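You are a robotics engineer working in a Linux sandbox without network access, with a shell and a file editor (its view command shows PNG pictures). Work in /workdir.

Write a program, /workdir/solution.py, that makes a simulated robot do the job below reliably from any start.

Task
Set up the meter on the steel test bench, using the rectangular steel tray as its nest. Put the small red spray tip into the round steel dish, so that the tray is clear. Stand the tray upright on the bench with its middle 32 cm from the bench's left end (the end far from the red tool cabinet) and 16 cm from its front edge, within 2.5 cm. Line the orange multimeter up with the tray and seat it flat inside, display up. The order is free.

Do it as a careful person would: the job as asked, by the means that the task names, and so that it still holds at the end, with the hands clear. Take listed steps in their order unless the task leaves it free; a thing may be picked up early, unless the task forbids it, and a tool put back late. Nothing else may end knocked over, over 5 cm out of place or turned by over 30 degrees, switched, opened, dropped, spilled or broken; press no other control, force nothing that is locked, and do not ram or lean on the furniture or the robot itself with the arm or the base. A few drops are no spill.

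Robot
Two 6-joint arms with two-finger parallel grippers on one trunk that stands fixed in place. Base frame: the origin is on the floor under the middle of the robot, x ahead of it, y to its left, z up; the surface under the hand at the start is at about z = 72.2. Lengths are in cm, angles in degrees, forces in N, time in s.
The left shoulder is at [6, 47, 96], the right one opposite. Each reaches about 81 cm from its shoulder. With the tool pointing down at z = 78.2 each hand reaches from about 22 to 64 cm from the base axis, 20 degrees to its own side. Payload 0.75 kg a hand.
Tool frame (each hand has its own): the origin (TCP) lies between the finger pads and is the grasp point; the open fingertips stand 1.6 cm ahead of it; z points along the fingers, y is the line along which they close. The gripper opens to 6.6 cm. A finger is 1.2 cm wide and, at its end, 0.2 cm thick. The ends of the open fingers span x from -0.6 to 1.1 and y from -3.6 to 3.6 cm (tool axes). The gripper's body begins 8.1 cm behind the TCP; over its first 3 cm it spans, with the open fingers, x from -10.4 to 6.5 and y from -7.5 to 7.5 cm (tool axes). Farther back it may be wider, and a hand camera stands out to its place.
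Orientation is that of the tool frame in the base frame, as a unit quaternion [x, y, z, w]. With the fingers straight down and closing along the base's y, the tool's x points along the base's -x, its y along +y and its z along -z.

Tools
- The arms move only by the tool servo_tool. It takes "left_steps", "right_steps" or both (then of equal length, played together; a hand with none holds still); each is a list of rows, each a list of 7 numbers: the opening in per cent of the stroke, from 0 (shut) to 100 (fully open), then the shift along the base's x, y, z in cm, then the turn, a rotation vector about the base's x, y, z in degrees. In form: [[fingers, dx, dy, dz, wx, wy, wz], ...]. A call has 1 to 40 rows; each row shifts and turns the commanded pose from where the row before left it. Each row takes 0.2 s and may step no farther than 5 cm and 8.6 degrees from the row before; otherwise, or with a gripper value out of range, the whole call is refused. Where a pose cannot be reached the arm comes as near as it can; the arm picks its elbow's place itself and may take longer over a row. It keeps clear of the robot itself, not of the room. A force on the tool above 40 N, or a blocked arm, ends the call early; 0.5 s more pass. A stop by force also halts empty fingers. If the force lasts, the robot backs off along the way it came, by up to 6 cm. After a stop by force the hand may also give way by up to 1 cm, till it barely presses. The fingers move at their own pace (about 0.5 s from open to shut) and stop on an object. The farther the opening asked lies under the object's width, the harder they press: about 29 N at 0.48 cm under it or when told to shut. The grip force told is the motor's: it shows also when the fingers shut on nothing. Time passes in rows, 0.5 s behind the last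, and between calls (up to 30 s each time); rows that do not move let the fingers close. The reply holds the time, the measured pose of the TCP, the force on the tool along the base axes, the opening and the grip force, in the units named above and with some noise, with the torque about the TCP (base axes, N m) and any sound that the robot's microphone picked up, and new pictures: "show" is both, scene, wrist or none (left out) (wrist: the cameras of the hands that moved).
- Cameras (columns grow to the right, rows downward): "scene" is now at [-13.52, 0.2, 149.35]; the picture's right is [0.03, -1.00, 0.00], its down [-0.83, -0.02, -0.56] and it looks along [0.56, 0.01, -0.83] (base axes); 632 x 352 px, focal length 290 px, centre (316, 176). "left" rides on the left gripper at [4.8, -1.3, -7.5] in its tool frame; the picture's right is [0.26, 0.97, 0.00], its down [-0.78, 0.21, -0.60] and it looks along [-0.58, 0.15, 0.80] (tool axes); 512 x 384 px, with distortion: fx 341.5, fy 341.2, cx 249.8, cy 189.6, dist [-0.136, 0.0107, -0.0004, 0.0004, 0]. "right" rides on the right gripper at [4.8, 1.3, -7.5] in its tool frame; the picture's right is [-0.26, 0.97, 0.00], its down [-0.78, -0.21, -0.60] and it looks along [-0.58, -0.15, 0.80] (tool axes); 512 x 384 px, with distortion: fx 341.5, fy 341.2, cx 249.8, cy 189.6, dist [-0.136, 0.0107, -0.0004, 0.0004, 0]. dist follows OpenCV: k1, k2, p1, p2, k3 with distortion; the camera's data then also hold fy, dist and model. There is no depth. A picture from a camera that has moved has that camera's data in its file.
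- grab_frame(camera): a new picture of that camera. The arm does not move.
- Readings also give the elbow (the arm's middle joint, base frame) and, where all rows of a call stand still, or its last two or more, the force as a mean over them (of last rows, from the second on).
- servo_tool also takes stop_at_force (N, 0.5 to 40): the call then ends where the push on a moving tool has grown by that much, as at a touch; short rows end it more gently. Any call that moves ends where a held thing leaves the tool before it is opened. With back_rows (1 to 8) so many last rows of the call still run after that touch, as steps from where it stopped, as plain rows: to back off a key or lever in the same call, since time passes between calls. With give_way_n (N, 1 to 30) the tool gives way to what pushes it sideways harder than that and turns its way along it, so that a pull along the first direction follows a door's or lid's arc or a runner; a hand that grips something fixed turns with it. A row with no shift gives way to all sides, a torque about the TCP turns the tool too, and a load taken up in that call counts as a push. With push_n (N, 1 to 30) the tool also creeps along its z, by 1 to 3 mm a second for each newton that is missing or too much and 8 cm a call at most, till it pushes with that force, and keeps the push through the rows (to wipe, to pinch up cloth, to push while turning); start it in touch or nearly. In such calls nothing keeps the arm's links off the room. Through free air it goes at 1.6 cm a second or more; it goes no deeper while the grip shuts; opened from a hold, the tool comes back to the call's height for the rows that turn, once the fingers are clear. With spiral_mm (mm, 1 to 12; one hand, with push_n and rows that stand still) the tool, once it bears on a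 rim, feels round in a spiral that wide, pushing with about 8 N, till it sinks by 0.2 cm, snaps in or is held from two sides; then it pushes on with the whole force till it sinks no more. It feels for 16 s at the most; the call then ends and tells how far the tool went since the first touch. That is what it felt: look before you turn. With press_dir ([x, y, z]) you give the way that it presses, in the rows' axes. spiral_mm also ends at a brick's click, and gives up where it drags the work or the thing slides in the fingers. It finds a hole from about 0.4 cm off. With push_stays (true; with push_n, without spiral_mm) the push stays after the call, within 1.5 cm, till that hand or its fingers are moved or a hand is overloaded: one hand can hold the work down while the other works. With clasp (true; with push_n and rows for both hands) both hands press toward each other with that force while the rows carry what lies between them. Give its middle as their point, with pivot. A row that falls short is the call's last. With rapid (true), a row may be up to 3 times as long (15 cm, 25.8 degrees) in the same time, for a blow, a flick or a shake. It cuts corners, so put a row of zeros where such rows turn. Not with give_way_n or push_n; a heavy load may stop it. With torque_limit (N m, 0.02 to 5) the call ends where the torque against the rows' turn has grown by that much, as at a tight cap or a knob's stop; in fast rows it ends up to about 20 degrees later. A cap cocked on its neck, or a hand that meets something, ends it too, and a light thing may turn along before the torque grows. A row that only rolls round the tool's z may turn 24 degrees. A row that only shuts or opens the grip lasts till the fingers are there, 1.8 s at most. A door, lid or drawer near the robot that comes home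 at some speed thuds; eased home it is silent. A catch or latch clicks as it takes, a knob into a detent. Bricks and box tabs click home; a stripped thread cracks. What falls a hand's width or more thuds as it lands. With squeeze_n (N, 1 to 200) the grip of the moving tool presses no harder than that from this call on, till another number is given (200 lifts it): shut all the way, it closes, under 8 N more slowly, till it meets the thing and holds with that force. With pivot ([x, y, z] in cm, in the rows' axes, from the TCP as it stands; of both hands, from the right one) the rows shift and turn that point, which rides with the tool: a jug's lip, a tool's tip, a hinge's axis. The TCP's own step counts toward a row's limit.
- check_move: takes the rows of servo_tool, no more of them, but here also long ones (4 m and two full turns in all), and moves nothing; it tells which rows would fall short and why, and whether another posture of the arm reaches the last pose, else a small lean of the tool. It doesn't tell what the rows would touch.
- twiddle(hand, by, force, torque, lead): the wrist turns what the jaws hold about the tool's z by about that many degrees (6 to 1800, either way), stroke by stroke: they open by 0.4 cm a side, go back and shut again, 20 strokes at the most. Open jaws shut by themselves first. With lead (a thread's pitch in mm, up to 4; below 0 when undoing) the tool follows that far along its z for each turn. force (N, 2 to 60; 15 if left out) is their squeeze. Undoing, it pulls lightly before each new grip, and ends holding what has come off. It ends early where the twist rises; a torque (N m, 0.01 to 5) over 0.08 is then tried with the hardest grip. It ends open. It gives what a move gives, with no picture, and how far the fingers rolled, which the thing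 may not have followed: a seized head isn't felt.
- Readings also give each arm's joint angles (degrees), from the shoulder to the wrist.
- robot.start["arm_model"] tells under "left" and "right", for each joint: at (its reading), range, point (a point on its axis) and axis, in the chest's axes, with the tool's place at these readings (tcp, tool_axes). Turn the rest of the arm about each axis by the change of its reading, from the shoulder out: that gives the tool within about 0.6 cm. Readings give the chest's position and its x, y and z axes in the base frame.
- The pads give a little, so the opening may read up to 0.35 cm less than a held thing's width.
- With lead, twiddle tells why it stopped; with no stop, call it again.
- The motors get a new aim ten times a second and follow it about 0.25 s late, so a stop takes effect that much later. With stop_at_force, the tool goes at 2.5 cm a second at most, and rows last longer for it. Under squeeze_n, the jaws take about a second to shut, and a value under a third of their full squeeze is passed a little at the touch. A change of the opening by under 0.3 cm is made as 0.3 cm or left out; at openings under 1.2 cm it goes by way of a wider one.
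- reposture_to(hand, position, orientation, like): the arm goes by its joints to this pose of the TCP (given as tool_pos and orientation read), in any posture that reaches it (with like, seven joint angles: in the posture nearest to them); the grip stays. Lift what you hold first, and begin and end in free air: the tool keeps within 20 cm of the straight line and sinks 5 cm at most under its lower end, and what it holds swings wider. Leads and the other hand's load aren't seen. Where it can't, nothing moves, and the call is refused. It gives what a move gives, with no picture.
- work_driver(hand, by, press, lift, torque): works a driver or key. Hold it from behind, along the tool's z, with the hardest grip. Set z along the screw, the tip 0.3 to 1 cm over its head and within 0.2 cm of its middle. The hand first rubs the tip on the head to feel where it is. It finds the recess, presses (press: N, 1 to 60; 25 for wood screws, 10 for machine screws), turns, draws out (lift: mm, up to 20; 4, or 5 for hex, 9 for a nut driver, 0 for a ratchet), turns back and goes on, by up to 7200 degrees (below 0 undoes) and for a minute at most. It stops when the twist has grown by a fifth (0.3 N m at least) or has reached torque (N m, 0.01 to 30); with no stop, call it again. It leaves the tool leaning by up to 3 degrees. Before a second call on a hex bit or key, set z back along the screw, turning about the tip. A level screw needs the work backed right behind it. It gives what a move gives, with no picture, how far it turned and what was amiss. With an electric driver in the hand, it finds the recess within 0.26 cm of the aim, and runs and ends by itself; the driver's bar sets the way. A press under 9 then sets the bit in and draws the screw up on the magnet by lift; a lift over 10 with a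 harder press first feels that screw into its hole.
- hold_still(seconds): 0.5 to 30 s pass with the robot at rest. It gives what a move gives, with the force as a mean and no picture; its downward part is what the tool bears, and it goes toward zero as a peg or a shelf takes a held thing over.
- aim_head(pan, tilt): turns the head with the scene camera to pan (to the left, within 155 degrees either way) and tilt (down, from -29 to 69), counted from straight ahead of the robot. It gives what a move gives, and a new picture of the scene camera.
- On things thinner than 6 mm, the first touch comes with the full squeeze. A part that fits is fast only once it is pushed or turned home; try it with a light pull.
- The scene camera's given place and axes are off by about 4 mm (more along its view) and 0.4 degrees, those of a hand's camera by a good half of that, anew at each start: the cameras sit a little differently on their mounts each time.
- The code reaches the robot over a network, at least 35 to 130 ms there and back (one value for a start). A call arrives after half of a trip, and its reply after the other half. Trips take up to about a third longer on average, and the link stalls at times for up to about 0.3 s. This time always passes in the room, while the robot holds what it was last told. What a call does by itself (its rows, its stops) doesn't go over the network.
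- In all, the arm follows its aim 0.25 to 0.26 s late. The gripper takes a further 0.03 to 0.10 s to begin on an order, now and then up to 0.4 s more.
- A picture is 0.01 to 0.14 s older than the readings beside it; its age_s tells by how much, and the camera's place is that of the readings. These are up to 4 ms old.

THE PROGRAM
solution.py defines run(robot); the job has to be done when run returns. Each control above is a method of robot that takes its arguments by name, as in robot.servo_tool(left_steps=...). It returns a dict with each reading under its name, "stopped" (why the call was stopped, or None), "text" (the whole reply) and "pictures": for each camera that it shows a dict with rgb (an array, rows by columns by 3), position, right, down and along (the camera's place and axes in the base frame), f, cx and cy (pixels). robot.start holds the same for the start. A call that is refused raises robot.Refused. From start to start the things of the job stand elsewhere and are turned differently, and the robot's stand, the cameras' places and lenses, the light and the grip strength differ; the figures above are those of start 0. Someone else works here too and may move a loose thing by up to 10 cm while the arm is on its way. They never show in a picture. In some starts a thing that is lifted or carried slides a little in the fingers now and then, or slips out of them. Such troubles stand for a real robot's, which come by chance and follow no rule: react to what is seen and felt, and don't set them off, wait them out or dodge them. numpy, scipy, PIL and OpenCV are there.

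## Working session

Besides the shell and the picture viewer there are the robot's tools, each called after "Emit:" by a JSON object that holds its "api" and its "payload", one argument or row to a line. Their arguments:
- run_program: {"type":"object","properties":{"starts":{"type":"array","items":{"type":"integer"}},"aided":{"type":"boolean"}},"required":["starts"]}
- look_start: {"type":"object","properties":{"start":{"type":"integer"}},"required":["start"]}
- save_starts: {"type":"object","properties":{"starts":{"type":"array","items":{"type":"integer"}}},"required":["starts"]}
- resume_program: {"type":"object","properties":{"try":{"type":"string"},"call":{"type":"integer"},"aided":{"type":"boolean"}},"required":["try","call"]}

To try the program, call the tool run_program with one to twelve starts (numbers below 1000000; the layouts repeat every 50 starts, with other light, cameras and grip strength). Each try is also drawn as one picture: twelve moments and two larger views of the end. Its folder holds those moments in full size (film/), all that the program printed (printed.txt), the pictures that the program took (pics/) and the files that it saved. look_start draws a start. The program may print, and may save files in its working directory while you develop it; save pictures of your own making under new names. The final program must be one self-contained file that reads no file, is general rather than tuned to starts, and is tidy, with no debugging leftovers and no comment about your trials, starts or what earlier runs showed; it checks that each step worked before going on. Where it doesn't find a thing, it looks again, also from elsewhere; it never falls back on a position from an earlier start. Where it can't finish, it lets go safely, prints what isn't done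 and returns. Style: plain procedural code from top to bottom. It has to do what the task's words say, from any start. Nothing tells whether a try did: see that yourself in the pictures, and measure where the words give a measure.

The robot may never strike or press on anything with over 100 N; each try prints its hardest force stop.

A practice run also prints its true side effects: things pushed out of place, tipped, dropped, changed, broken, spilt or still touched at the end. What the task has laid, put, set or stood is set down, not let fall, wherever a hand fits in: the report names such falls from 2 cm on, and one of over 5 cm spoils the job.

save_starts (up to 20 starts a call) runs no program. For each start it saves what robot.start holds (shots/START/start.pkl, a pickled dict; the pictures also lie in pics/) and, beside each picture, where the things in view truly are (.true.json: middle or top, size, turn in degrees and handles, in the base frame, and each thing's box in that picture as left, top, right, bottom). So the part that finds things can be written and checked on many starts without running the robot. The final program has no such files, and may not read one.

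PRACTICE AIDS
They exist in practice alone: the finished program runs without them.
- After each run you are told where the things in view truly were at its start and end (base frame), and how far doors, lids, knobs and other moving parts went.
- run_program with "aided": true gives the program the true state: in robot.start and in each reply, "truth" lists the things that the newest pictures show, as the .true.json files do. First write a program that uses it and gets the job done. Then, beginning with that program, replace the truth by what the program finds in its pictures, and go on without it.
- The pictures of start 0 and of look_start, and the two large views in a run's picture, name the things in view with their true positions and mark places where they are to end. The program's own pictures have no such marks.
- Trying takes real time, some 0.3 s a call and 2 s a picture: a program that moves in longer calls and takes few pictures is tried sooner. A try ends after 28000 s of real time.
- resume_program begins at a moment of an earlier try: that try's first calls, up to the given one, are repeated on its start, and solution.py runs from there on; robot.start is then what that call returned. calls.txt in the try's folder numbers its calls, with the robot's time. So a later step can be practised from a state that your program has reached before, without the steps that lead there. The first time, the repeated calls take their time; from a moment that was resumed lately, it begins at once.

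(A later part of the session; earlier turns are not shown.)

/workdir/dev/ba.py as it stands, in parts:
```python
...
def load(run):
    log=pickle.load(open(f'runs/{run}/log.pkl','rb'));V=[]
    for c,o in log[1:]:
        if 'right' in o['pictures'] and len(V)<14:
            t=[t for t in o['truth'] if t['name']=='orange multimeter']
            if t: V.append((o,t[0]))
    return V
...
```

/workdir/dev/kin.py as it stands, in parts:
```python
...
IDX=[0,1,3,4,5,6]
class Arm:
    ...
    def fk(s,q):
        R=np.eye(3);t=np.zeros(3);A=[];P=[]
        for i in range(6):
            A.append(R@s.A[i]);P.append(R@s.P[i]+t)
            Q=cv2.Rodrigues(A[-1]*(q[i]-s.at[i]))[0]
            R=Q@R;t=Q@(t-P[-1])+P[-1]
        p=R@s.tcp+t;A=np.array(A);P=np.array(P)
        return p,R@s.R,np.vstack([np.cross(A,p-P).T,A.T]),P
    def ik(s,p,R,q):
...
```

```bash
cd /workdir; cat > dev/see.py <<'E'
import cv2
import numpy as np
from scipy.spatial.transform import Rotation as Rot

BENCH_Z = 72.2
METER = np.array([4.9, 8.0, 4.4])        # half width, half length, height of the holster
METER_ROUND = 1.9
PLATE = np.array([3.8, 6.83, 4.65])      # half width, half length, height of the face
DISPLAY = np.array([3.05, 2.5, 5.97])    # half width, from, to


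def unit(v):
    return v / (np.linalg.norm(v, axis=-1, keepdims=True) + 1e-12)


def project(pic, points):
    q = (points - pic["position"]) @ np.array([pic["right"], pic["down"], pic["along"]]).T
    depth = np.maximum(q[..., 2], 0.5)
    x, y = q[..., 0] / depth, q[..., 1] / depth
    if "dist" in pic:
        k1, k2, p1, p2 = pic["dist"][:4]
        r = np.minimum(x * x + y * y, 2.0)
        s = 1 + k1 * r + k2 * r * r
        x, y = x * s + 2 * p1 * x * y + p2 * (r + 2 * x * x), y * s + p1 * (r + 2 * y * y) + 2 * p2 * x * y
    return np.stack([pic["cx"] + pic["f"] * x, pic["cy"] + pic.get("fy", pic["f"]) * y], -1)


def rays(pic, pixels):
    lens = np.array([[pic["f"], 0, pic["cx"]], [0, pic.get("fy", pic["f"]), pic["cy"]], [0, 0, 1]])
    flat = cv2.undistortPoints(np.array(pixels, float).reshape(-1, 1, 2), lens,
                               np.array(pic.get("dist", np.zeros(5)), float)).reshape(-1, 2)
    return np.c_[flat, np.ones(len(flat))] @ np.array([pic["right"], pic["down"], pic["along"]])


def on_plane(pic, pixels, z):
    d = rays(pic, pixels)
    return pic["position"] + d * ((z - pic["position"][2]) / np.minimum(d[:, 2:], -1e-3))


def sample(image, pixels):
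    """Bilinear values of an image at any array of pixels."""
    flat = pixels.reshape(-1, 2).astype(np.float32)
    n = len(flat)
    flat = np.vstack([flat, np.zeros((-n % 512, 2), np.float32)]).reshape(-1, 512, 2)
    out = cv2.remap(image, flat, None, cv2.INTER_LINEAR, borderMode=cv2.BORDER_CONSTANT, borderValue=0)
    return out.reshape((-1,) + image.shape[2:])[:n].reshape(pixels.shape[:-1] + image.shape[2:])


def blur(image, sigma):
    return cv2.GaussianBlur(image.astype(np.float32), (0, 0), sigma)


def place(points, pose, pivot=None):
    """Model points at poses [x, y, z, heading, tilt x, tilt y]; the tilt turns about pivot."""
    pose = np.asarray(pose, float)
    many = pose.reshape(-1, 6)
    zero = np.zeros(len(many))
    heading = Rot.from_rotvec(np.c_[zero, zero, many[:, 3]], degrees=True).as_matrix()
    tilt = Rot.from_rotvec(np.c_[many[:, 4:6], zero], degrees=True).as_matrix()
    about = many[:, None, :3] if pivot is None else pivot
    out = (points @ heading.transpose(0, 2, 1) + many[:, None, :3] - about) @ tilt.transpose(0, 2, 1) + about
    return out.reshape(pose.shape[:-1] + points.shape)


def search(score, guess, spread, rounds=9, count=900):
    """Cross-entropy search for the pose with the best score."""
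    rng = np.random.default_rng(0)
    poses = guess + rng.normal(size=(3 * count, 6)) * spread
    for k in range(rounds):
        value = score(poses) - 0.006 * (((poses - guess) / spread) ** 2).sum(1)
        order = np.argsort(-value)[:40]
        best = poses[order]
        step = (best[rng.integers(0, 40, count)] - best[rng.integers(0, 40, count)]) * 0.5
        poses = np.vstack([best, best[rng.integers(0, 20, count)] + step + rng.normal(size=(count, 6)) * spread * 0.1 * 0.7 ** k])
    return best[0], score(best[:1])[0]


def outline(half_x, y0, y1, z, spacing):
    """Points along a rectangle and their outward normals."""
    points, normals = [], []
    corners = np.array([[-half_x, y0, z], [half_x, y0, z], [half_x, y1, z], [-half_x, y1, z]])
    for k, normal in enumerate([[0, -1, 0], [1, 0, 0], [0, 1, 0], [-1, 0, 0]]):
        a, b = corners[k], corners[(k + 1) % 4]
        n = max(2, int(np.linalg.norm(b - a) / spacing))
        points.append(a + (b - a) * ((np.arange(n) + 1) / (n + 1))[:, None])
        normals.append(np.tile(normal, (n, 1)))
    return np.vstack(points), np.vstack(normals).astype(float)


def fit_edges(pic, points, normals, respond, pose, guess, spread, pivot, reaches):
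    """Draws a model's edges onto those of the picture. Gives the pose and which points found their edge."""
    pose = np.array(pose, float)
    tangents = np.cross([0, 0, 1.0], normals)
    for reach in reaches:
        at = project(pic, place(points, pose, pivot))
        along = unit(project(pic, place(points + 0.02 * tangents, pose, pivot)) - at)
        across = along[:, ::-1] * [1, -1]
        across *= np.sign(((project(pic, place(points + 0.02 * normals, pose, pivot)) - at) * across).sum(1))[:, None]
        offsets = np.arange(-reach - 1, reach + 1.01, 0.25)
        pixels = at[:, None] + offsets[:, None] * across[:, None]
        strength = respond(pixels)
        free = sample(pic["free"], pixels).min(1) > 0.99
        peak = (strength * np.exp(-0.5 * (offsets / (1.2 * reach)) ** 2)).argmax(1)
        top = strength[np.arange(len(peak)), peak]
        near = np.clip(strength - 0.6 * top[:, None], 0, None) * (np.abs(offsets - offsets[peak, None]) < 1.6)
        shift = (near * offsets).sum(1) / (near.sum(1) + 1e-9)
        found = free & (top > 1)
        target = at + shift[:, None] * across
        for _ in range(4):
            trial = project(pic, place(points, pose + np.vstack([np.zeros(6), 0.01 * np.eye(6)]), pivot))
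            miss = ((trial - target) * across).sum(-1)
            slope = (miss[1:] - miss[0]).T / 0.01
            weight = found * np.minimum(top / 3, 1) / (1 + (miss[0] / max(0.3 * reach, 0.5)) ** 2) ** 2
            normal = slope.T @ (slope * weight[:, None]) + np.diag(1 / spread ** 2)
            pose -= np.linalg.solve(normal, slope.T @ (weight * miss[0]) + (pose - guess) / spread ** 2)
    return pose, free, found & (np.abs(miss[0]) < 1.0)


def orangeness(rgb):
    r, g, b = blur(rgb, 0.6).transpose(2, 0, 1)
    vivid = np.clip(((r - b) / (r + g + b + 25) - 0.17) / 0.12, 0, 1)
    hue = (g - b) / np.maximum(r - b, 1)
    return vivid * np.clip((hue - 0.2) / 0.15, 0, 1) * np.clip((0.95 - hue) / 0.15, 0, 1)


def fit_meter(pic, guess, spread, pivot=None):
    """The meter's pose near a guess, and the share of its edges that were found."""
    guess, spread = np.array(guess, float), np.array(spread, float)
    scale = pic["f"] / np.linalg.norm(guess[:3] - pic["position"])
    orange = blur(orangeness(pic["rgb"]), max(0.5, 0.25 * scale))
    light = blur(np.log(pic["rgb"][..., 1] + 10.0), max(0.5, 0.25 * scale))
    toward = unit(pic["position"] - guess[:3]) @ Rot.from_euler("z", guess[3], degrees=True).as_matrix()
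    ring, out = outline(METER[0] - 0.3, -METER[1] + 0.3, METER[1] - 0.3, 3.4, 1.6)
    ring = ring[out @ toward > -0.35]
    face = np.array([[x, y, PLATE[2]] for x in (-3.1, -1, 1, 3.1) for y in (-6.1, -3.5, -1, 1.7)])
    glass = np.array([[x, y, PLATE[2]] for x in (-2.4, -0.8, 0.8, 2.4) for y in (3.1, 4.2, 5.3)])
    around, out = outline(METER[0] + 1.0, -METER[1] - 1.0, METER[1] + 1.0, 2.2, 2.5)
    around[:, 2] -= 2.0 * np.clip(out @ toward, 0, 1)
    parts = np.cumsum([len(ring), len(face), len(glass)])
    probes = np.vstack([ring, face, glass, around])
    layers = np.dstack([orange * pic["free"], light * pic["free"], pic["free"]])

    def score(poses):
        r, f, g, a = np.split(sample(layers, project(pic, place(probes, poses, pivot))), parts, axis=1)
        seen = g[..., 2].sum(1) + 0.01
        gap = g[..., 1].sum(1) / seen - f[..., 1].sum(1) / (f[..., 2].sum(1) + 0.01)
        gap = np.clip(gap, -1, 1.3) * np.minimum(seen / 6, 1) * np.minimum(f[..., 2].sum(1) / 6, 1)
        return (r[..., 0].sum(1) / (0.7 * r[..., 2].sum(1) + 0.3 * len(ring)) + 0.5 * gap
                - f[..., 0].mean(1) - g[..., 0].mean(1) - a[..., 0].mean(1))

    pose, _ = search(score, guess, spread)
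    toward = unit(pic["position"] - pose[:3]) @ Rot.from_euler("z", pose[3], degrees=True).as_matrix()
    plate, plate_out = outline(PLATE[0], -PLATE[1], PLATE[1], PLATE[2], 0.5)
    plate[plate_out @ toward > 0, 2] -= 0.2
    glass, glass_out = outline(*DISPLAY, PLATE[2] + 0.02, 0.4)
    red = blur(pic["rgb"][..., 0], 0.6)
    green = blur(pic["rgb"][..., 1], 0.6)

    def respond(pixels):
        profile = np.vstack([sample(red, pixels[:len(plate)]), -sample(green, pixels[len(plate):])])
        return np.gradient(profile, 0.25, axis=1) / 4

    reach = max(2.0, 0.6 * scale)
    pose, free, good = fit_edges(pic, np.vstack([plate, glass]), np.vstack([plate_out, glass_out]), respond,
                                 pose, guess, spread, pivot, [reach, max(1.5, reach / 2), max(1.5, reach / 4), 1.5])
    return pose, good.sum() / max(free.sum(), 0.5 * len(free))
E
cat > dev/t1.py <<'E'
import sys,time; sys.path.insert(0,'dev')
from see import *
import pickle
from kin import IDX,Arm
np.set_printoptions(precision=2,suppress=True,linewidth=200)
def draw(pic,P,col=(0,255,0),im=None):
    im=pic['rgb'][...,::-1].copy() if im is None else im
    for u in project(pic,P): cv2.circle(im,tuple(np.round(u).astype(int).tolist()),1,col,-1)
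    return im
def sheet(ims,f,cols=5,sc=.6):
    ims=[cv2.resize(i,None,fx=sc,fy=sc,interpolation=cv2.INTER_AREA) for i in ims]
    while len(ims)%cols: ims.append(np.zeros_like(ims[0]))
    cv2.imwrite(f,np.vstack([np.hstack(ims[i:i+cols]) for i in range(0,len(ims),cols)]))
if __name__=='__main__':
  DATA={}
  for run in ['006_start7','006_start10','006_start24','005_start1','005_start16']:
    log=pickle.load(open(f'runs/{run}/log.pkl','rb'));ims=[]
    for c,o in log[1:]:
      for h in('left','right'):
        t=[t for t in o['truth'] if t['name']=='orange multimeter']
        if h not in o['pictures'] or not t or (run[:3]=='005' and (h=='left' or len(ims)>=14)): continue
        t=t[0];pic=dict(o['pictures'][h]);pic['free']=np.ones(pic['rgb'].shape[:2],np.float32)
        g=np.array([*t['centre'][:2],72.2,t['yaw'],0,0]);tcp=np.array(o[h+'_tool_pos']);t0=time.time()
        v,q=fit_meter(pic,g,[1.5,1.5,1,4,3,3],tcp)
        # true hand: rotation and shift
        dR=Rot.from_euler('z',g[3]-v[3],degrees=True)*Rot.from_rotvec([*v[4:],0],degrees=True).inv()
        dp=g[:3]+Rot.from_euler('z',g[3]-v[3],degrees=True).apply(tcp-v[:3])-tcp
        print(run,h,'q%.2f'%q,'rot',dR.as_rotvec(degrees=True),'dp',dp,np.array(o[h+'_joint angles'])[IDX],'%.2fs'%(time.time()-t0))
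        if q>.6: DATA.setdefault((run,h),[log[0][1]['arm_model'][h]]).append((np.array(o[h+'_joint angles'])[IDX],dR.as_rotvec(degrees=True),dp))
        ims.append(draw(pic,place(np.vstack([outline(PLATE[0],-PLATE[1],PLATE[1],PLATE[2],.7)[0],outline(*DISPLAY,PLATE[2],.7)[0]]),v,tcp)))
    sheet(ims,f'viz/{run}.png',6,.5)
  pickle.dump(DATA,open('dev/cal.pkl','wb'))
E
python3 dev/t1.py | head -90
```

```text
006_start7 right q0.77 rot [-1.01  0.72 -0.75] dp [-0.81  0.42 -0.3 ] [  48.3   20.1  127.4  100.4   22.7 -126.2] 0.09s
006_start7 right q0.86 rot [-1.22 -1.01 -2.05] dp [-0.16  0.25 -0.22] [ 51.1  25.   94.3  16.2  56.4 -68.9] 0.08s
006_start7 right q0.88 rot [-1.47 -1.35 -1.91] dp [-0.35  0.28 -0.21] [ 49.5  21.8 101.8  20.8  50.3 -66.5] 0.07s
006_start7 right q0.74 rot [-0.01 -0.19 -1.16] dp [-0.48  0.54 -0.15] [ 56.6  15.7 127.5  67.5   8.8 -76.7] 0.07s
006_start7 right q0.86 rot [-0.14 -2.46 -2.16] dp [-0.18  0.48 -0.15] [ 59.   25.   92.5   4.   57.2 -19.9] 0.08s
006_start7 right q0.87 rot [ 0.21 -2.13 -1.99] dp [-0.12  0.55 -0.11] [ 61.6  16.5 103.4   1.2  49.8   1.5] 0.06s
006_start7 right q0.88 rot [ 0.22 -1.26 -1.76] dp [-0.22  0.61 -0.01] [ 60.    5.3 119.6   4.9  35.   -8.2] 0.06s
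006_start7 right q0.86 rot [-2.51  0.   -1.35] dp [-0.54  0.15 -0.35] [  39.3   23.1  106.1   42.9   50.9 -101.1] 0.07s
006_start7 right q0.94 rot [ 0.27 -2.8  -2.19] dp [-0.21  0.4  -0.17] [60.8 16.  97.8  1.9 60.2 -4.4] 0.07s
006_start7 right q0.90 rot [-0.31 -2.43 -2.25] dp [-0.16  0.46 -0.12] [ 58.7  22.5  91.9   3.6  61.6 -24.4] 0.07s
006_start7 right q0.88 rot [-2.14 -0.28 -1.65] dp [-0.42  0.27 -0.1 ] [ 41.9  13.3 114.   35.1  45.2 -81.3] 0.07s
006_start7 right q0.95 rot [-0.54 -2.   -2.15] dp [-0.25  0.38 -0.11] [ 54.9  14.9 101.8   9.4  54.5 -36.8] 0.07s
006_start7 right q0.88 rot [-0.74 -1.13 -1.84] dp [-0.37  0.44 -0.1 ] [ 52.4  11.1 116.4  21.   36.1 -43.8] 0.07s
006_start7 right q0.91 rot [-0.9  -1.81 -2.24] dp [-0.13  0.37 -0.12] [ 54.   19.8  94.1   8.5  61.6 -49.6] 0.07s
006_start7 left q1.00 rot [-2.66  0.3   0.49] dp [-0.28  0.13  0.26] [66.2 32.5 71.9 -0.5 71.8  8.1] 0.07s
006_start7 left q0.82 rot [-1.48 -0.46  2.04] dp [0.45 0.26 0.23] [  45.6   29.   103.8   58.5   40.7 -103.9] 0.07s
006_start7 left q1.00 rot [-2.66  0.36  0.51] dp [-0.24  0.04  0.25] [64.8 39.1 63.8  0.4 76.9  0.6] 0.08s
006_start7 left q0.78 rot [-1.31 -0.31  1.95] dp [0.49 0.38 0.22] [ 50.6  29.2 106.2  59.4  30.9 -93.7] 0.07s
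006_start7 left q1.00 rot [-2.35  0.29  0.81] dp [-0.16 -0.08  0.33] [ 59.3  38.1  69.8   6.8  68.5 -55.1] 0.07s
006_start7 left q0.83 rot [-2.39  0.21  1.2 ] dp [ 0.12 -0.01  0.34] [ 53.6  31.8  86.5  20.   54.5 -64.7] 0.07s
006_start7 left q0.75 rot [-1.33 -0.55  2.23] dp [0.38 0.27 0.12] [  43.9   27.7  108.    59.9   40.6 -104.9] 0.07s
006_start7 left q1.00 rot [-2.7   0.24  0.61] dp [-0.27  0.04  0.29] [ 60.9  35.5  67.4   3.1  75.5 -43.2] 0.07s
006_start7 left q0.79 rot [-1.86  0.31  0.76] dp [-0.11  0.07  0.4 ] [66.3 31.9 90.  -3.8 43.3 12. ] 0.07s
006_start7 left q0.99 rot [-2.53  0.36  0.79] dp [-0.13 -0.03  0.27] [ 61.2  36.2  75.    5.5  62.6 -34.7] 0.07s
006_start7 left q0.90 rot [-2.54  0.22  0.63] dp [-0.21  0.09  0.17] [67.8 34.6 81.7 -5.4 54.6 24.9] 0.07s
006_start7 left q0.79 rot [-1.97 -0.12  1.59] dp [0.32 0.2  0.31] [ 52.7  27.8 101.4  36.3  35.7 -70.2] 0.07s
006_start7 left q0.78 rot [-2.21 -0.36  1.79] dp [0.19 0.15 0.21] [ 47.9  25.7  99.7  34.8  46.5 -79.7] 0.07s
006_start7 left q0.93 rot [-2.15 -0.16  1.17] dp [0.06 0.19 0.4 ] [ 62.7  27.7 100.3   6.2  28.1 -11.4] 0.07s
006_start10 right q0.65 rot [-3.03 -2.96  1.17] dp [-0.95 -0.21 -0.65] [  31.6   24.9  117.6   78.1   32.7 -116.6] 0.06s
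006_start10 right q0.85 rot [ 0.53 -3.51  1.83] dp [-0.31  0.48  0.05] [ 38.5  31.3  83.4  15.8  63.5 -79.8] 0.06s
006_start10 right q0.82 rot [ 0.23 -3.71  1.81] dp [-0.32  0.37  0.01] [ 36.1  29.   90.6  21.   58.2 -78.1] 0.06s
006_start10 right q0.82 rot [ 2.41 -2.54  3.9 ] dp [-1.28  1.39  0.75] [ 50.1  13.6 125.7  -3.3   8.6   5.7] 0.06s
006_start10 right q0.73 rot [-1.63 -3.47  0.85] dp [-0.71 -0.05 -0.11] [ 38.8  18.1 120.6  60.7  20.3 -84.1] 0.06s
006_start10 right q0.82 rot [ 2.5  -3.53  2.22] dp [-0.6   0.68  0.15] [ 45.7  29.   85.7   5.3  60.9 -33.5] 0.06s
006_start10 right q0.88 rot [ 1.97 -2.92  2.5 ] dp [-0.52  0.85  0.41] [ 46.6  20.6  98.    5.1  52.4 -15.9] 0.06s
006_start10 right q0.84 rot [ 1.14 -3.79  2.21] dp [-0.6   0.67  0.4 ] [ 42.4  10.  114.4  14.9  38.5 -32.9] 0.06s
006_start10 right q0.84 rot [-1.25 -3.78  1.21] dp [-0.32  0.   -0.43] [  27.    32.1   90.7   37.9   62.3 -105.2] 0.06s
006_start10 right q0.88 rot [ 2.14 -2.99  2.39] dp [-0.5   0.73  0.31] [ 46.5  21.3  92.1   3.9  62.3 -19.6] 0.07s
006_start10 right q0.92 rot [ 2.31 -3.43  2.17] dp [-0.5   0.64  0.15] [ 45.3  27.   84.8   4.7  64.8 -37.8] 0.06s
006_start10 right q0.88 rot [-0.98 -3.88  1.39] dp [-0.35  0.05 -0.16] [ 28.   22.2 101.2  33.2  55.  -90.5] 0.06s
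006_start10 right q0.86 rot [ 1.82 -2.8   3.07] dp [-0.92  1.22  0.7 ] [ 49.3  16.9 113.    0.9  27.3   0.6] 0.06s
006_start10 right q0.88 rot [ 2.09 -3.03  3.15] dp [-0.95  1.16  0.7 ] [ 49.5   8.4 124.1   2.8  20.7  -2.6] 0.06s
006_start10 left q0.89 rot [-2.31 -0.53  3.52] dp [-0.03 -0.48  0.43] [ 53.4  44.3  53.6   7.3  72.9 -34.5] 0.06s
006_start10 left q0.76 rot [-2.07 -0.04  3.43] dp [ 0.11 -0.48  0.47] [ 51.9  36.8  77.3  15.3  49.5 -37.2] 0.06s
006_start10 left q0.73 rot [-3.51  1.08  2.26] dp [-0.22 -0.58  0.57] [ 60.3  29.9 101.1  -9.5  14.5  13.1] 0.06s
006_start10 left q0.83 rot [-0.42  0.73  3.52] dp [ 0.35 -0.38  0.2 ] [ 40.9  45.6  72.5  46.4  53.9 -89.9] 0.06s
006_start10 left q0.57 rot [-0.31  0.5   3.59] dp [ 0.27 -0.21  0.42] [ 44.9  45.4  77.3  45.3  43.4 -80.4] 0.06s
006_start10 left q0.75 rot [-3.1   0.54  2.85] dp [-0.07 -0.48  0.55] [58.  30.  92.2  3.  30.9 -4.3] 0.06s
006_start10 left q0.87 rot [-1.64 -0.04  3.57] dp [ 0.12 -0.52  0.35] [ 48.2  50.5  49.2  18.   72.2 -63.6] 0.06s
006_start10 left q0.82 rot [-3.56  1.07  2.29] dp [-0.35 -0.51  0.61] [ 64.8  28.6  94.5 -17.3  30.8  30.5] 0.06s
006_start10 left q0.85 rot [-0.43  0.7   3.59] dp [ 0.35 -0.37  0.16] [ 39.6  41.3  79.5  48.4  51.2 -92. ] 0.06s
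006_start10 left q0.62 rot [-3.    0.71  2.86] dp [ 0.   -0.47  0.55] [ 56.6  38.9  88.7  11.3  20.5 -15.3] 0.06s
006_start10 left q0.73 rot [-3.1   0.26  3.03] dp [-0.09 -0.43  0.47] [58.6 45.7 61.6  0.  56.1  2.2] 0.06s
006_start10 left q0.79 rot [-3.78 -0.74  3.43] dp [-0.32 -0.31  0.37] [60.2 50.9 48.2 -2.8 69.5 15.4] 0.07s
006_start10 left q0.68 rot [-3.43  0.64  2.72] dp [-0.21 -0.5   0.53] [60.3 38.8 83.  -5.7 32.5 12.1] 0.06s
006_start10 left q0.73 rot [-1.78  0.23  3.6 ] dp [ 0.26 -0.47  0.27] [ 47.   42.5  72.1  29.8  49.8 -65.2] 0.07s
006_start24 right q0.72 rot [-0.21  0.35 -4.07] dp [-0.01 -0.71 -0.09] [  31.3   22.1  124.5   84.9   32.1 -124.5] 0.06s
006_start24 right q0.80 rot [ 1.74 -0.2  -3.74] dp [ 0.02 -0.02  0.21] [ 38.3  26.   93.2  16.8  59.3 -81.8] 0.06s
006_start24 right q0.78 rot [ 1.47 -0.18 -3.85] dp [ 0.05 -0.07  0.23] [ 35.9  23.4  99.5  22.   54.7 -79.7] 0.06s
006_start24 right q0.44 rot [-0.93 -5.83 -6.75] dp [-2.57  0.56  0.87] [ 51.6   9.7 132.1 -17.5   6.   20.9] 0.06s
006_start24 right q0.87 rot [ 0.34  0.07 -4.58] dp [-0.13 -0.65  0.14] [ 38.9  14.2 128.3  71.6  18.5 -95. ] 0.06s
006_start24 right q0.96 rot [ 2.17 -0.86 -3.7 ] dp [-0.39  0.08  0.35] [ 46.4  23.6  94.9   5.1  56.9 -33.2] 0.06s
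006_start24 right q0.98 rot [ 2.25 -0.74 -3.65] dp [-0.52  0.11  0.37] [ 47.4  14.9 106.1   4.5  49.2 -14.9] 0.06s
006_start24 right q0.98 rot [ 1.85 -0.54 -3.94] dp [-0.41  0.01  0.46] [ 42.7   4.8 121.   15.1  36.6 -33. ] 0.06s
006_start24 right q0.76 rot [ 0.53  0.08 -4.02] dp [ 0.22 -0.18  0.1 ] [  26.2   27.3   99.6   39.4   59.3 -108.9] 0.06s
006_start24 right q0.95 rot [ 2.25 -0.81 -3.58] dp [-0.55  0.11  0.39] [ 47.2  15.3 100.8   3.9  59.2 -19. ] 0.06s
006_start24 right q0.94 rot [ 2.29 -0.76 -3.61] dp [-0.39  0.03  0.35] [ 46.   21.6  94.1   4.6  60.8 -37.2] 0.06s
006_start24 right q0.86 rot [ 0.85  0.02 -3.97] dp [ 0.14 -0.2   0.2 ] [ 27.1  17.4 108.7  34.8  53.  -93.4] 0.06s
006_start24 right q0.94 rot [ 2.69 -0.81 -3.64] dp [-0.56  0.14  0.26] [ 50.6  12.1 120.1  -0.5  24.5   2.9] 0.06s
006_start24 right q0.94 rot [ 2.64 -0.71 -3.66] dp [-0.59  0.19  0.2 ] [ 50.8   3.6 130.2   0.   18.7   1.6] 0.06s
006_start24 left q0.88 rot [0.01 1.7  1.04] dp [0.28 0.5  0.47] [ 56.4  46.1  50.    7.1  74.7 -31.1] 0.07s
006_start24 left q0.82 rot [-0.21  2.02  1.28] dp [0.33 0.49 0.36] [ 55.3  37.2  76.7  14.1  48.9 -33.1] 0.06s
006_start24 left q0.69 rot [-0.21  1.08  2.51] dp [ 0.64  0.68 -0.06] [ 64.3  30.7  99.1 -16.7  16.5  23.3] 0.06s
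006_start24 left q0.76 rot [-0.91  2.39  0.35] dp [0.46 0.07 0.55] [ 44.3  44.1  74.8  46.6  51.2 -87.9] 0.06s
006_start24 left q0.68 rot [-0.52  2.15  0.85] dp [0.46 0.19 0.59] [ 48.2  44.2  78.8  44.9  41.4 -77.3] 0.06s
006_start24 left q0.82 rot [-0.21  1.53  1.88] dp [0.44 0.67 0.09] [61.8 30.6 90.7 -0.2 31.7  1.5] 0.06s
006_start24 left q0.82 rot [-0.46  2.29  0.66] dp [0.32 0.37 0.39] [ 51.5  50.   49.7  17.4  71.6 -60.4] 0.06s
006_start24 left q0.78 rot [-0.07  0.6   2.42] dp [ 0.57  0.71 -0.15] [ 68.2  29.7  92.4 -19.1  32.6  34.9] 0.06s
006_start24 left q0.83 rot [-0.95  2.4   0.42] dp [0.5  0.05 0.55] [ 42.9  40.4  80.6  48.7  49.3 -89.8] 0.07s
006_start24 left q0.35 rot [ 0.75 -4.75  8.62] dp [-0.64  0.62  0.32] [60.1 39.  87.5  6.  21.3 -7.2] 0.06s
006_start24 left q0.87 rot [-0.08  1.22  1.45] dp [0.33 0.64 0.22] [61.6 46.6 59.7 -0.8 57.1  5.4] 0.06s
006_start24 left q0.89 rot [-0.61  1.54  1.29] dp [0.34 0.79 0.31] [63.2 51.9 46.1 -3.3 70.6 18.3] 0.08s
006_start24 left q0.72 rot [-0.05  0.99  2.17] dp [0.53 0.64 0.04] [63.6 39.7 81.2 -8.2 33.7 16.8] 0.06s
006_start24 left q0.74 rot [-0.3   2.12  0.9 ] dp [0.36 0.34 0.53] [ 50.5  41.6  73.   28.7  48.5 -61.2] 0.06s
005_start1 right q1.00 rot [ 1.53  1.12 -2.53] dp [-0.34 -0.1   0.21] [49.  10.9 99.   0.8 69.9  7. ] 0.06s
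005_start1 right q1.00 rot [ 0.95  1.37 -2.28] dp [-0.36 -0.11  0.25] [53.4 19.  86.6 -0.1 78.5 38. ] 0.06s
005_start1 right q1.00 rot [ 0.4   1.5  -1.79] dp [-0.16  0.07  0.43] [45.9 37.1 61.1  8.3 98.1 35.2] 0.06s
005_start1 right q1.00 rot [ 1.34  1.34 -2.28] dp [-0.18  0.    0.36] [45.9 26.6 80.9  4.2 84.2  3.3] 0.06s
005_start1 right q1.00 rot [ 0.44  1.28 -1.81] dp [-0.35 -0.05  0.24] [ 54.6  34.7  61.3  -1.5 100.3  34.6] 0.07s
005_start1 right q1.00 rot [ 0.57  1.32 -2.22] dp [-0.31 -0.03  0.25] [53.9 28.  75.3 -0.7 88.2 36.8] 0.06s
```

View /workdir/viz/006_start10.png

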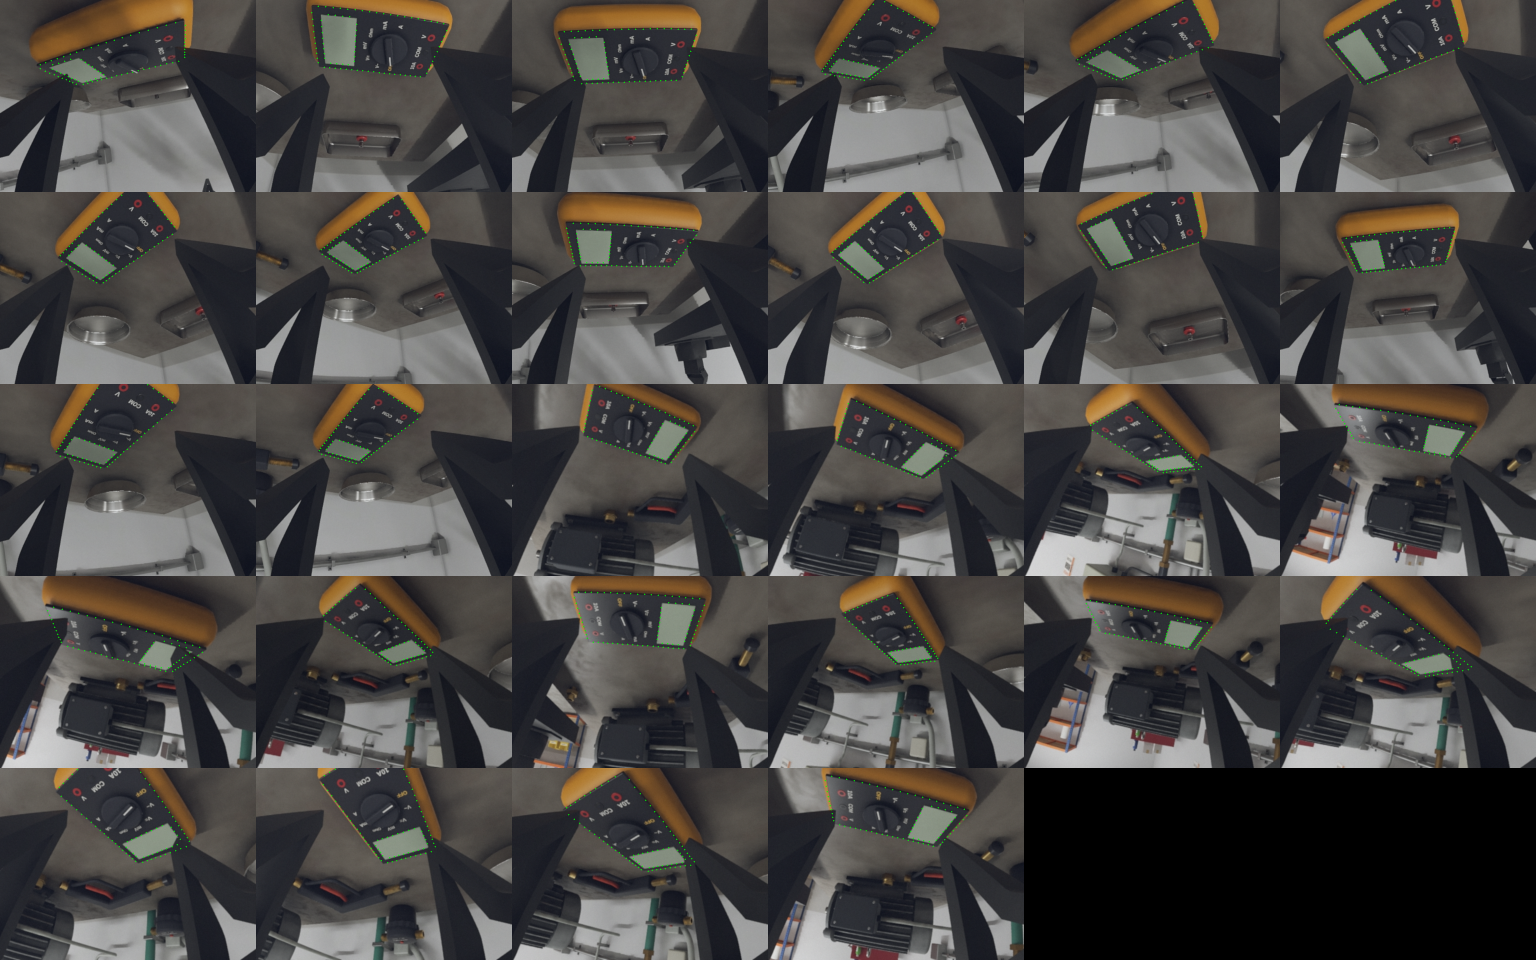

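```bash
cd /workdir; cat > dev/t2.py <<'E'
import sys; sys.path.insert(0,'dev')
from kin import *
np.set_printoptions(precision=2,suppress=True,linewidth=200)
D=pickle.load(open('dev/cal.pkl','rb'))
for key,L in D.items():
    arm=Arm(L[0]);A=[];b=[]
    for q,r,dp in L[1:]:
        p,R,J,_=arm.fk(np.radians(q)); J=J.copy(); J[:3]*=np.pi/180
        M=np.zeros((6,15));M[:,:6]=J;M[:3,6:9]=R;M[3:,9:12]=R;M[:3,12:15]=np.eye(3)
        w=np.r_[[1/.08]*3,[1/.25]*3];A.append(M*w[:,None]);b.append(np.r_[dp,r]*w)
    A=np.vstack(A);b=np.concatenate(b)
    for name,sig in(('joints+tool',np.r_[[3]*6,[.3]*3,[.3]*3,[.01]*3]),('+base',np.r_[[3]*6,[.3]*3,[.3]*3,[1]*3])):
        x=np.linalg.solve(A.T@A+np.diag(1/sig**2),A.T@b);res=(A@x-b).reshape(-1,6)*np.r_[[.08]*3,[.25]*3]
        print(key,name,x[:6],x[6:9],x[9:12],x[12:],'res',res.std(0))
E
python3 dev/t2.py
```

```text
('006_start7', 'right') joints+tool [ 1.17 -0.18  0.02 -2.55 -0.89  4.36] [-0.08  0.17  0.23] [ 0.23 -0.04  0.04] [-0.  0.  0.] res [0.06 0.03 0.08 0.23 0.3  0.09]
('006_start7', 'right') +base [ 0.77  0.18 -0.19 -2.62 -0.93  4.  ] [-0.04  0.08  0.32] [ 0.13 -0.15  0.04] [-0.41  0.13  0.28] res [0.06 0.03 0.08 0.24 0.27 0.1 ]
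('006_start7', 'left') joints+tool [-0.3  -1.28  1.37  1.49 -1.58 -0.23] [0.19 0.03 0.22] [-0.05 -0.6   0.  ] [-0.  0. -0.] res [0.07 0.04 0.05 0.2  0.16 0.11]
('006_start7', 'left') +base [-0.03 -1.49  0.99  1.49 -1.28  0.12] [ 0.05  0.05 -0.02] [-0.07 -0.34 -0.  ] [ 0.1   0.31 -0.65] res [0.04 0.03 0.05 0.2  0.13 0.09]
('006_start10', 'right') joints+tool [ 1.53 -1.21  1.22 -1.65 -3.88 -0.4 ] [0.41 0.54 0.12] [-0.61  0.06 -0.  ] [-0. -0.  0.] res [0.08 0.09 0.1  0.33 0.24 0.15]
('006_start10', 'right') +base [ 0.92 -0.05  0.02 -1.73 -3.79 -0.89] [0.41 0.26 0.24] [-0.81  0.04 -0.01] [-1.01  0.03  0.44] res [0.08 0.06 0.06 0.32 0.25 0.15]
('006_start10', 'left') joints+tool [ 0.42 -0.98  0.51  0.25 -1.92  3.61] [0.35 0.11 0.33] [ 0.25 -0.22 -0.04] [-0.  0. -0.] res [0.04 0.08 0.08 0.25 0.21 0.12]
('006_start10', 'left') +base [ 0.25  0.1  -0.93  0.22 -1.72  3.54] [0.14 0.31 0.17] [ 0.36 -0.08 -0.04] [-0.65  0.36  0.03] res [0.04 0.03 0.06 0.25 0.2  0.12]
('006_start24', 'right') joints+tool [ 0.16 -0.7   0.66  1.02 -1.75  2.96] [ 0.47  0.24 -0.12] [ 0.5  -0.42  0.03] [-0.  0.  0.] res [0.03 0.04 0.08 0.14 0.33 0.14]
('006_start24', 'right') +base [-0.81 -0.01  0.01  0.89 -1.71  2.17] [ 0.5  -0.02 -0.03] [ 0.19 -0.5   0.02] [-0.98  0.38  0.3 ] res [0.04 0.03 0.07 0.13 0.24 0.14]
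('006_start24', 'left') joints+tool [-0.64 -0.12 -0.54  1.14  1.73  0.68] [ 0.12  0.29 -0.01] [ 0.18 -0.42 -0.01] [ 0. -0. -0.] res [0.05 0.04 0.1  0.25 0.22 0.18]
('006_start24', 'left') +base [-0.36 -0.67 -0.11  1.14  1.79  0.94] [ 0.14  0.21 -0.07] [ 0.08 -0.39 -0.01] [ 0.4   0.   -0.34] res [0.05 0.05 0.09 0.25 0.22 0.17]
('005_start1', 'right') joints+tool [-1.04  0.1  -0.28  2.69  0.74  0.6 ] [ 0.17 -0.01 -0.14] [ 0.54 -0.8   0.01] [-0. -0. -0.] res [0.08 0.07 0.04 0.27 0.24 0.11]
('005_start1', 'right') +base [-0.85  0.18 -0.81  2.72  1.17  0.79] [ 0.17  0.02 -0.35] [ 0.54 -0.79  0.01] [ 0.04 -0.22 -0.42] res [0.07 0.07 0.04 0.27 0.24 0.12]
('005_start16', 'right') joints+tool [ 1.11  0.03  0.23 -2.83 -0.23  2.75] [-0.34 -0.21 -0.18] [-0.76 -0.02  0.03] [ 0.  0. -0.] res [0.1  0.07 0.09 0.23 0.35 0.12]
('005_start16', 'right') +base [ 1.24 -0.75  0.85 -2.8  -0.05  2.88] [-0.32 -0.2  -0.11] [-0.77 -0.04  0.03] [ 0.29  0.21 -0.3 ] res [0.1  0.07 0.07 0.23 0.35 0.11]
```

```bash
cd /workdir; cat > dev/fitj2.py <<'E'
import sys; sys.path.insert(0,'dev')
from kin import *
np.set_printoptions(precision=2,suppress=True,linewidth=200)
for run in ['005_start1','005_start16','006_start7','006_start10','006_start24']:
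  log=pickle.load(open(f'runs/{run}/log.pkl','rb'))
  for h in ['left','right']:
    arm=Arm(log[0][1]['arm_model'][h]); D=[]
    for (c0,_),(c,o) in zip(log[:-1],log[1:]):
        if np.linalg.norm(c0[h][0]-c[h][0])<3: continue
        q=np.radians(np.array(o[h+'_joint angles'])[IDX])
        qc,e=arm.ik(*c[h],q)
        dr=Rot.from_matrix(c[h][1]@c0[h][1].T).as_rotvec();dp=c[h][0]-c0[h][0]
        qb,_=arm.ik(c[h][0]-.15*dp,Rot.from_rotvec(-.15*dr).as_matrix()@c[h][1],qc)
        p,R,J,P=arm.fk(q)
        cm=p-9*R[:,2]   # hand's mass
        g=[(np.cross(J[3:,j],cm-P[j]))[2] for j in range(6)]
        D.append(np.r_[np.degrees(qc-q),np.degrees(qc-qb),g,J[3:].T@(R[:,0]*0+[0,0,1]),p-c[h][0],Rot.from_matrix(R@c[h][1].T).as_rotvec(degrees=True)])
    D=np.array(D);s=''
    for j in range(6):
        k=np.abs(D[:,6+j])>(.25 if j<3 else .5);sg=np.sign(D[k,6+j]);g=D[k,12+j]
        A=np.c_[sg,np.ones(k.sum())] if j not in(1,2,3,4) else np.c_[sg,np.ones(k.sum()),g/10]
        if j==1: A=np.c_[sg,np.ones(k.sum()),(g+45)/10,sg*(g+45)/10]
        x=np.linalg.lstsq(A,D[k,j])[0];s+=f' j{j}{x}±{np.std(A@x-D[k,j]):.2f}'
    print(run,h[0],s,D[:,24:].mean(0))
E
python3 dev/fitj2.py
```

```text
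005_start1 l  j0[0.12 0.38]±0.21 j1[ 0.95 -0.09  0.21 -0.06]±0.37 j2[ 0.47 -2.65 -0.83]±0.48 j3[ 0.07 -1.36  1.07]±0.77 j4[ 0.2  -0.43  0.36]±0.61 j5[0.18 1.04]±0.86 [-0.2   0.17 -0.06 -0.16  0.9  -0.13]
005_start1 r  j0[0.17 0.57]±0.23 j1[ 1.03 -0.    0.34 -0.2 ]±0.49 j2[ 0.49 -1.26 -0.46]±0.69 j3[ 0.11 -1.93  6.23]±0.99 j4[ 0.32 -1.37  0.26]±0.80 j5[0.45 1.4 ]±1.21 [-0.26 -0.25  0.18  0.09  1.28  0.33]
005_start16 l  j0[0.11 0.38]±0.21 j1[ 0.74 -0.   -0.08 -0.06]±0.34 j2[ 0.36 -3.29 -1.04]±0.39 j3[ 0.07 -1.24  2.4 ]±0.70 j4[ 0.12 -0.26  0.69]±0.58 j5[0.19 0.93]±0.85 [-0.2   0.22 -0.14 -0.01  0.86 -0.11]
005_start16 r  j0[0.12 0.7 ]±0.26 j1[ 1.02  0.17  0.13 -0.29]±0.51 j2[ 0.44 -1.81 -0.61]±0.72 j3[-0.06 -2.3   7.51]±1.09 j4[ 0.24 -1.19  0.51]±0.84 j5[0.44 1.71]±1.33 [-0.21 -0.33  0.19  0.18  1.23  0.38]
006_start7 l  j0[0.2  0.18]±0.31 j1[ 0.54 -1.19 -0.45 -0.92]±0.52 j2[ 0.46 -0.43 -0.01]±0.37 j3[ 0.66  0.06 -3.77]±0.39 j4[ 0.24 -0.23 -1.74]±0.42 j5[0.25 0.6 ]±0.59 [-0.11  0.23 -0.8   0.49  0.92 -0.14]
006_start7 r  j0[0.19 0.41]±0.17 j1[ 0.84 -0.83  0.66  0.33]±0.41 j2[ 0.19 -2.27 -1.28]±0.47 j3[ 2.17  0.79 -1.61]±2.37 j4[-0.19 -1.71  1.78]±0.76 j5[ 1.32 -0.19]±2.56 [-0.05  0.05  0.26 -0.28  1.61  0.33]
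006_start10 l  j0[0.06 0.26]±0.17 j1[-0.36 -2.   -0.87 -1.36]±0.43 j2[ 0.2  -1.05 -0.14]±0.54 j3[ 0.24 -1.26  0.6 ]±0.90 j4[-0.15 -0.34 -1.39]±0.31 j5[0.6  0.95]±0.92 [-0.25  0.35 -1.13  0.67  1.33 -0.17]
006_start10 r  j0[0.09 0.56]±0.22 j1[ 0.88 -0.33  0.7   0.47]±0.39 j2[ 0.23 -3.03 -1.31]±0.45 j3[ 0.84 -4.85 19.05]±3.64 j4[ 0.19 -1.93 -1.36]±0.54 j5[2.05 1.46]±3.64 [-0.19 -0.21 -0.09 -0.27  1.71  0.47]
006_start24 l  j0[0.09 0.36]±0.17 j1[ 0.43 -1.11 -0.14 -0.53]±0.44 j2[ 0.01 -2.77 -0.78]±0.61 j3[ 0.19 -1.61  1.88]±0.93 j4[-0.33 -0.72 -1.3 ]±0.43 j5[0.84 1.  ]±0.91 [-0.22  0.39 -0.95  0.78  1.46 -0.21]
006_start24 r  j0[0.17 0.44]±0.25 j1[ 0.58 -0.24  0.44  0.39]±0.24 j2[ 0.4  -1.32 -0.61]±0.35 j3[ 0.   -5.72 20.88]±3.74 j4[ 0.18 -1.46 -1.07]±0.68 j5[1.89 1.55]±3.71 [-0.19 -0.17 -0.06 -0.14  1.41  0.29]
```

```bash
cd /workdir; cat > dev/fitj3.py <<'E'
import sys; sys.path.insert(0,'dev')
from kin import *
np.set_printoptions(precision=2,suppress=True,linewidth=200)
for run in ['005_start1','006_start10']:
  log=pickle.load(open(f'runs/{run}/log.pkl','rb'))
  for h in ['left','right']:
    print(run,h,log[0][1][h+'_orientation'])
    E=np.array([np.r_[np.array(o[h+'_tool_pos'])-c[h][0],(Rot.from_quat(o[h+'_orientation'])*Rot.from_matrix(c[h][1]).inv()).as_rotvec(degrees=True),o[h+'_force'],o[h+'_torque']] for c,o in log])
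    if run[:3]=='005':
        for k in range(1,len(E),10): print(k,E[k:k+10].mean(0)[:6],E[k:k+10].std(0)[:6])
    else: print(E[[1,2,3,4,5,6,16,17,18,19,20,21,32,33,34]])
E
python3 dev/fitj3.py
```

```text
005_start1 left [0.001, 1.0, 0.004, -0.005]
1 [-0.14  0.12 -0.21 -0.01  1.   -0.26] [0.2  0.15 0.64 0.48 0.86 0.28]
11 [-0.18  0.15  0.02 -0.33  0.76 -0.24] [0.14 0.19 0.62 0.54 0.69 0.27]
21 [-0.24  0.19  0.05 -0.24  0.79 -0.18] [0.2  0.08 0.5  0.56 0.57 0.17]
31 [-0.19  0.13  0.23 -0.37  0.81 -0.11] [0.24 0.19 0.49 0.59 0.77 0.28]
41 [-0.2   0.22 -0.08 -0.12  0.97 -0.19] [0.21 0.13 0.46 0.41 0.74 0.16]
51 [-0.45  0.24  0.4  -0.43  0.57 -0.32] [0.07 0.05 0.06 0.03 0.07 0.04]
61 [-0.03  0.26 -0.42  0.05  1.5  -0.27] [0.05 0.04 0.32 0.21 0.37 0.06]
71 [-0.19  0.15 -0.25  0.02  1.26 -0.28] [0.14 0.12 0.25 0.2  0.32 0.07]
81 [-0.27  0.24 -0.15 -0.11  1.32 -0.29] [0.16 0.21 0.3  0.2  0.28 0.07]
91 [-0.27  0.33  0.28 -0.38  0.79 -0.29] [0.12 0.2  0.24 0.19 0.21 0.1 ]
101 [-0.39  0.34 -0.9   0.52  1.97 -0.31] [0.13 0.09 0.33 0.21 0.27 0.11]
111 [ 0.01  0.03  0.86 -0.83  0.19 -0.3 ] [0.03 0.02 0.22 0.16 0.22 0.09]
121 [ 0.03 -0.04  0.12 -0.61  0.63 -0.1 ] [0.18 0.18 0.25 0.32 0.37 0.14]
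131 [ 0.07 -0.08  0.41 -0.68  0.23  0.18] [0.13 0.12 0.08 0.02 0.4  0.28]
141 [-0.15  0.24 -0.48  0.13  0.81  0.32] [0.11 0.14 0.59 0.56 0.72 0.34]
151 [-0.05  0.29 -0.35  0.03  0.32  0.68] [0.01 0.   0.   0.   0.   0.  ]
005_start1 right [0.0, 1.0, -0.005, -0.003]
1 [-0.21 -0.1   0.    0.14  1.44  0.49] [0.2  0.19 0.66 0.52 0.68 0.27]
11 [-0.25 -0.11 -0.07  0.01  1.58  0.38] [0.2  0.14 0.65 0.39 0.56 0.32]
21 [-0.26 -0.2   0.06 -0.04  1.41  0.45] [0.2  0.14 0.51 0.57 0.54 0.25]
31 [-0.3  -0.31  0.45  0.32  0.97  0.4 ] [0.2  0.1  0.49 0.55 0.43 0.25]
41 [-0.35 -0.46  0.21  0.14  1.46  0.4 ] [0.21 0.12 0.41 0.44 0.49 0.31]
51 [-0.47 -0.46  0.6   0.41  0.97  0.59] [0.06 0.05 0.02 0.05 0.05 0.07]
61 [-0.12 -0.48 -0.37 -0.26  2.02  0.57] [0.06 0.02 0.4  0.32 0.45 0.06]
71 [-0.36 -0.55  0.15  0.07  1.48  0.55] [0.12 0.1  0.48 0.4  0.47 0.08]
81 [-0.29 -0.37  0.14  0.04  1.38  0.61] [0.07 0.22 0.53 0.48 0.51 0.12]
91 [-0.37 -0.41 -0.46 -0.44  2.09  0.63] [0.09 0.17 0.17 0.16 0.14 0.1 ]
101 [-0.4  -0.51 -0.87 -0.73  2.36  0.55] [0.07 0.07 0.3  0.18 0.21 0.05]
111 [-0.09 -0.22  0.93  0.63  0.79  0.64] [0.03 0.04 0.26 0.23 0.26 0.07]
121 [-0.27 -0.39  0.1   0.08  0.99  0.3 ] [0.11 0.13 0.54 0.63 0.72 0.39]
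131 [-0.12 -0.27  0.32 -0.11  1.23 -0.03] [0.24 0.15 0.58 0.71 0.97 0.27]
141 [ 0.09 -0.25  0.79  0.39  0.59  0.35] [0.07 0.19 0.04 0.28 0.2  0.16]
151 [ 0.02 -0.47  0.78 -0.03  0.88  0.63] [0.   0.01 0.   0.   0.   0.  ]
006_start10 left [0.001, 1.0, 0.003, -0.002]
[[  0.1   -0.15  -0.06  -0.11   0.69   0.11  12.5   -3.4    5.7    0.2    0.29   0.04]
 [  0.08  -0.14  -0.07  -0.11   0.69   0.11  11.6   -3.9    5.7    0.21   0.26   0.04]
 [  0.02  -0.17  -0.08  -0.11   0.69   0.11  10.1   -3.     4.1    0.16   0.2    0.  ]
 [  0.    -0.16  -0.09  -0.11   0.69   0.11   8.3   -2.6    1.9    0.15   0.2    0.04]
 [ -0.01  -0.16  -0.09  -0.11   0.69   0.11   8.9   -2.7    1.8    0.13   0.15   0.06]
 [ -0.03  -0.15  -0.09  -0.23   0.69   0.23   8.3   -2.8    1.8    0.13   0.12   0.  ]
 [ -0.06  -0.11  -0.03  -0.23   0.46   0.23   4.4   -1.3    0.2    0.05   0.08   0.03]
 [ -0.06  -0.11  -0.03  -0.34   0.34   0.23   4.2   -1.6   -1.1    0.06   0.     0.03]
 [ -0.07  -0.11  -0.02  -0.34   0.34   0.23   2.1   -0.6    0.9    0.06   0.01   0.04]
 [ -0.11   0.53  -0.06  -0.1    0.8    0.33 -16.3   21.7   -2.6   -0.28  -0.36   0.11]
 [ -0.56   0.42  -2.04   1.87   2.29  -0.49  14.1  -18.9   -3.5    0.4    0.22  -0.15]
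 [ -0.23   0.57  -1.94   1.52   1.47  -0.26   7.2  -12.5   -6.5    0.32   0.2    0.11]
 [ -0.3    0.23  -0.36   0.1    0.91  -0.34  -8.2    8.5    2.1    0.11  -0.1   -0.01]
 [ -0.37   0.2   -2.75   1.61   2.76  -0.34  -0.8    1.    -9.2   -0.31  -0.28   0.16]
 [  0.01  -0.08  -0.38  -0.34   1.03  -0.23   4.3   -1.5   -8.2   -0.18  -0.45  -0.03]]
006_start10 right [0.0, 1.0, -0.005, -0.003]
[[  0.28   0.1    0.44   0.46   0.46   0.11  10.1    5.2    4.5    0.03  -0.41  -0.06]
 [  0.26   0.09   0.43   0.46   0.46   0.11  10.2    6.1    2.3    0.05  -0.41  -0.03]
 [ -0.39  -0.55   0.77   0.15   1.15   0.66 -10.4   -5.2    5.3   -0.29  -0.23  -0.22]
 [ -0.2   -0.26   0.56  -0.37   1.64   0.23 -12.9  -10.5    0.1    0.31  -0.28  -0.07]
 [ -0.46  -0.2   -1.13  -1.31   3.12   1.01  15.6   12.9   -4.8   -0.27   0.29   0.22]
 [ -0.2   -0.4   -0.5   -0.66   1.9    0.72   9.6   10.2   -7.3   -0.32   0.3   -0.07]
 [ -0.24  -0.22  -0.55  -0.89   1.94   0.47   9.3   11.8   -4.9   -0.3    0.2    0.05]
 [ -0.27  -0.15  -0.87  -0.87   2.03   0.75   1.6    1.6  -10.5    0.36  -0.2   -0.04]
 [  0.21  -0.03   0.35   0.46   0.92   0.34   3.     1.5   -6.5    0.1   -0.41  -0.03]
 [  0.21  -0.03   0.46   0.57   0.8    0.23   4.     2.6   -5.9    0.07  -0.4   -0.02]
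 [  0.21  -0.03   0.49   0.57   0.69   0.23   3.5    3.    -5.2    0.07  -0.33  -0.01]
 [  0.2   -0.05   0.54   0.69   0.69   0.23   4.3    2.6   -4.6    0.03  -0.33   0.01]
 [  0.18  -0.11   0.8    0.92   0.34   0.11   3.7    1.8   -0.2   -0.06  -0.09   0.01]
 [  0.18  -0.11   0.81   0.92   0.34   0.11   2.9    1.3    0.2   -0.02  -0.05   0.02]
 [  0.17  -0.11   0.83   0.92   0.23   0.11   3.1    0.6    0.4   -0.06  -0.04  -0.02]]
```

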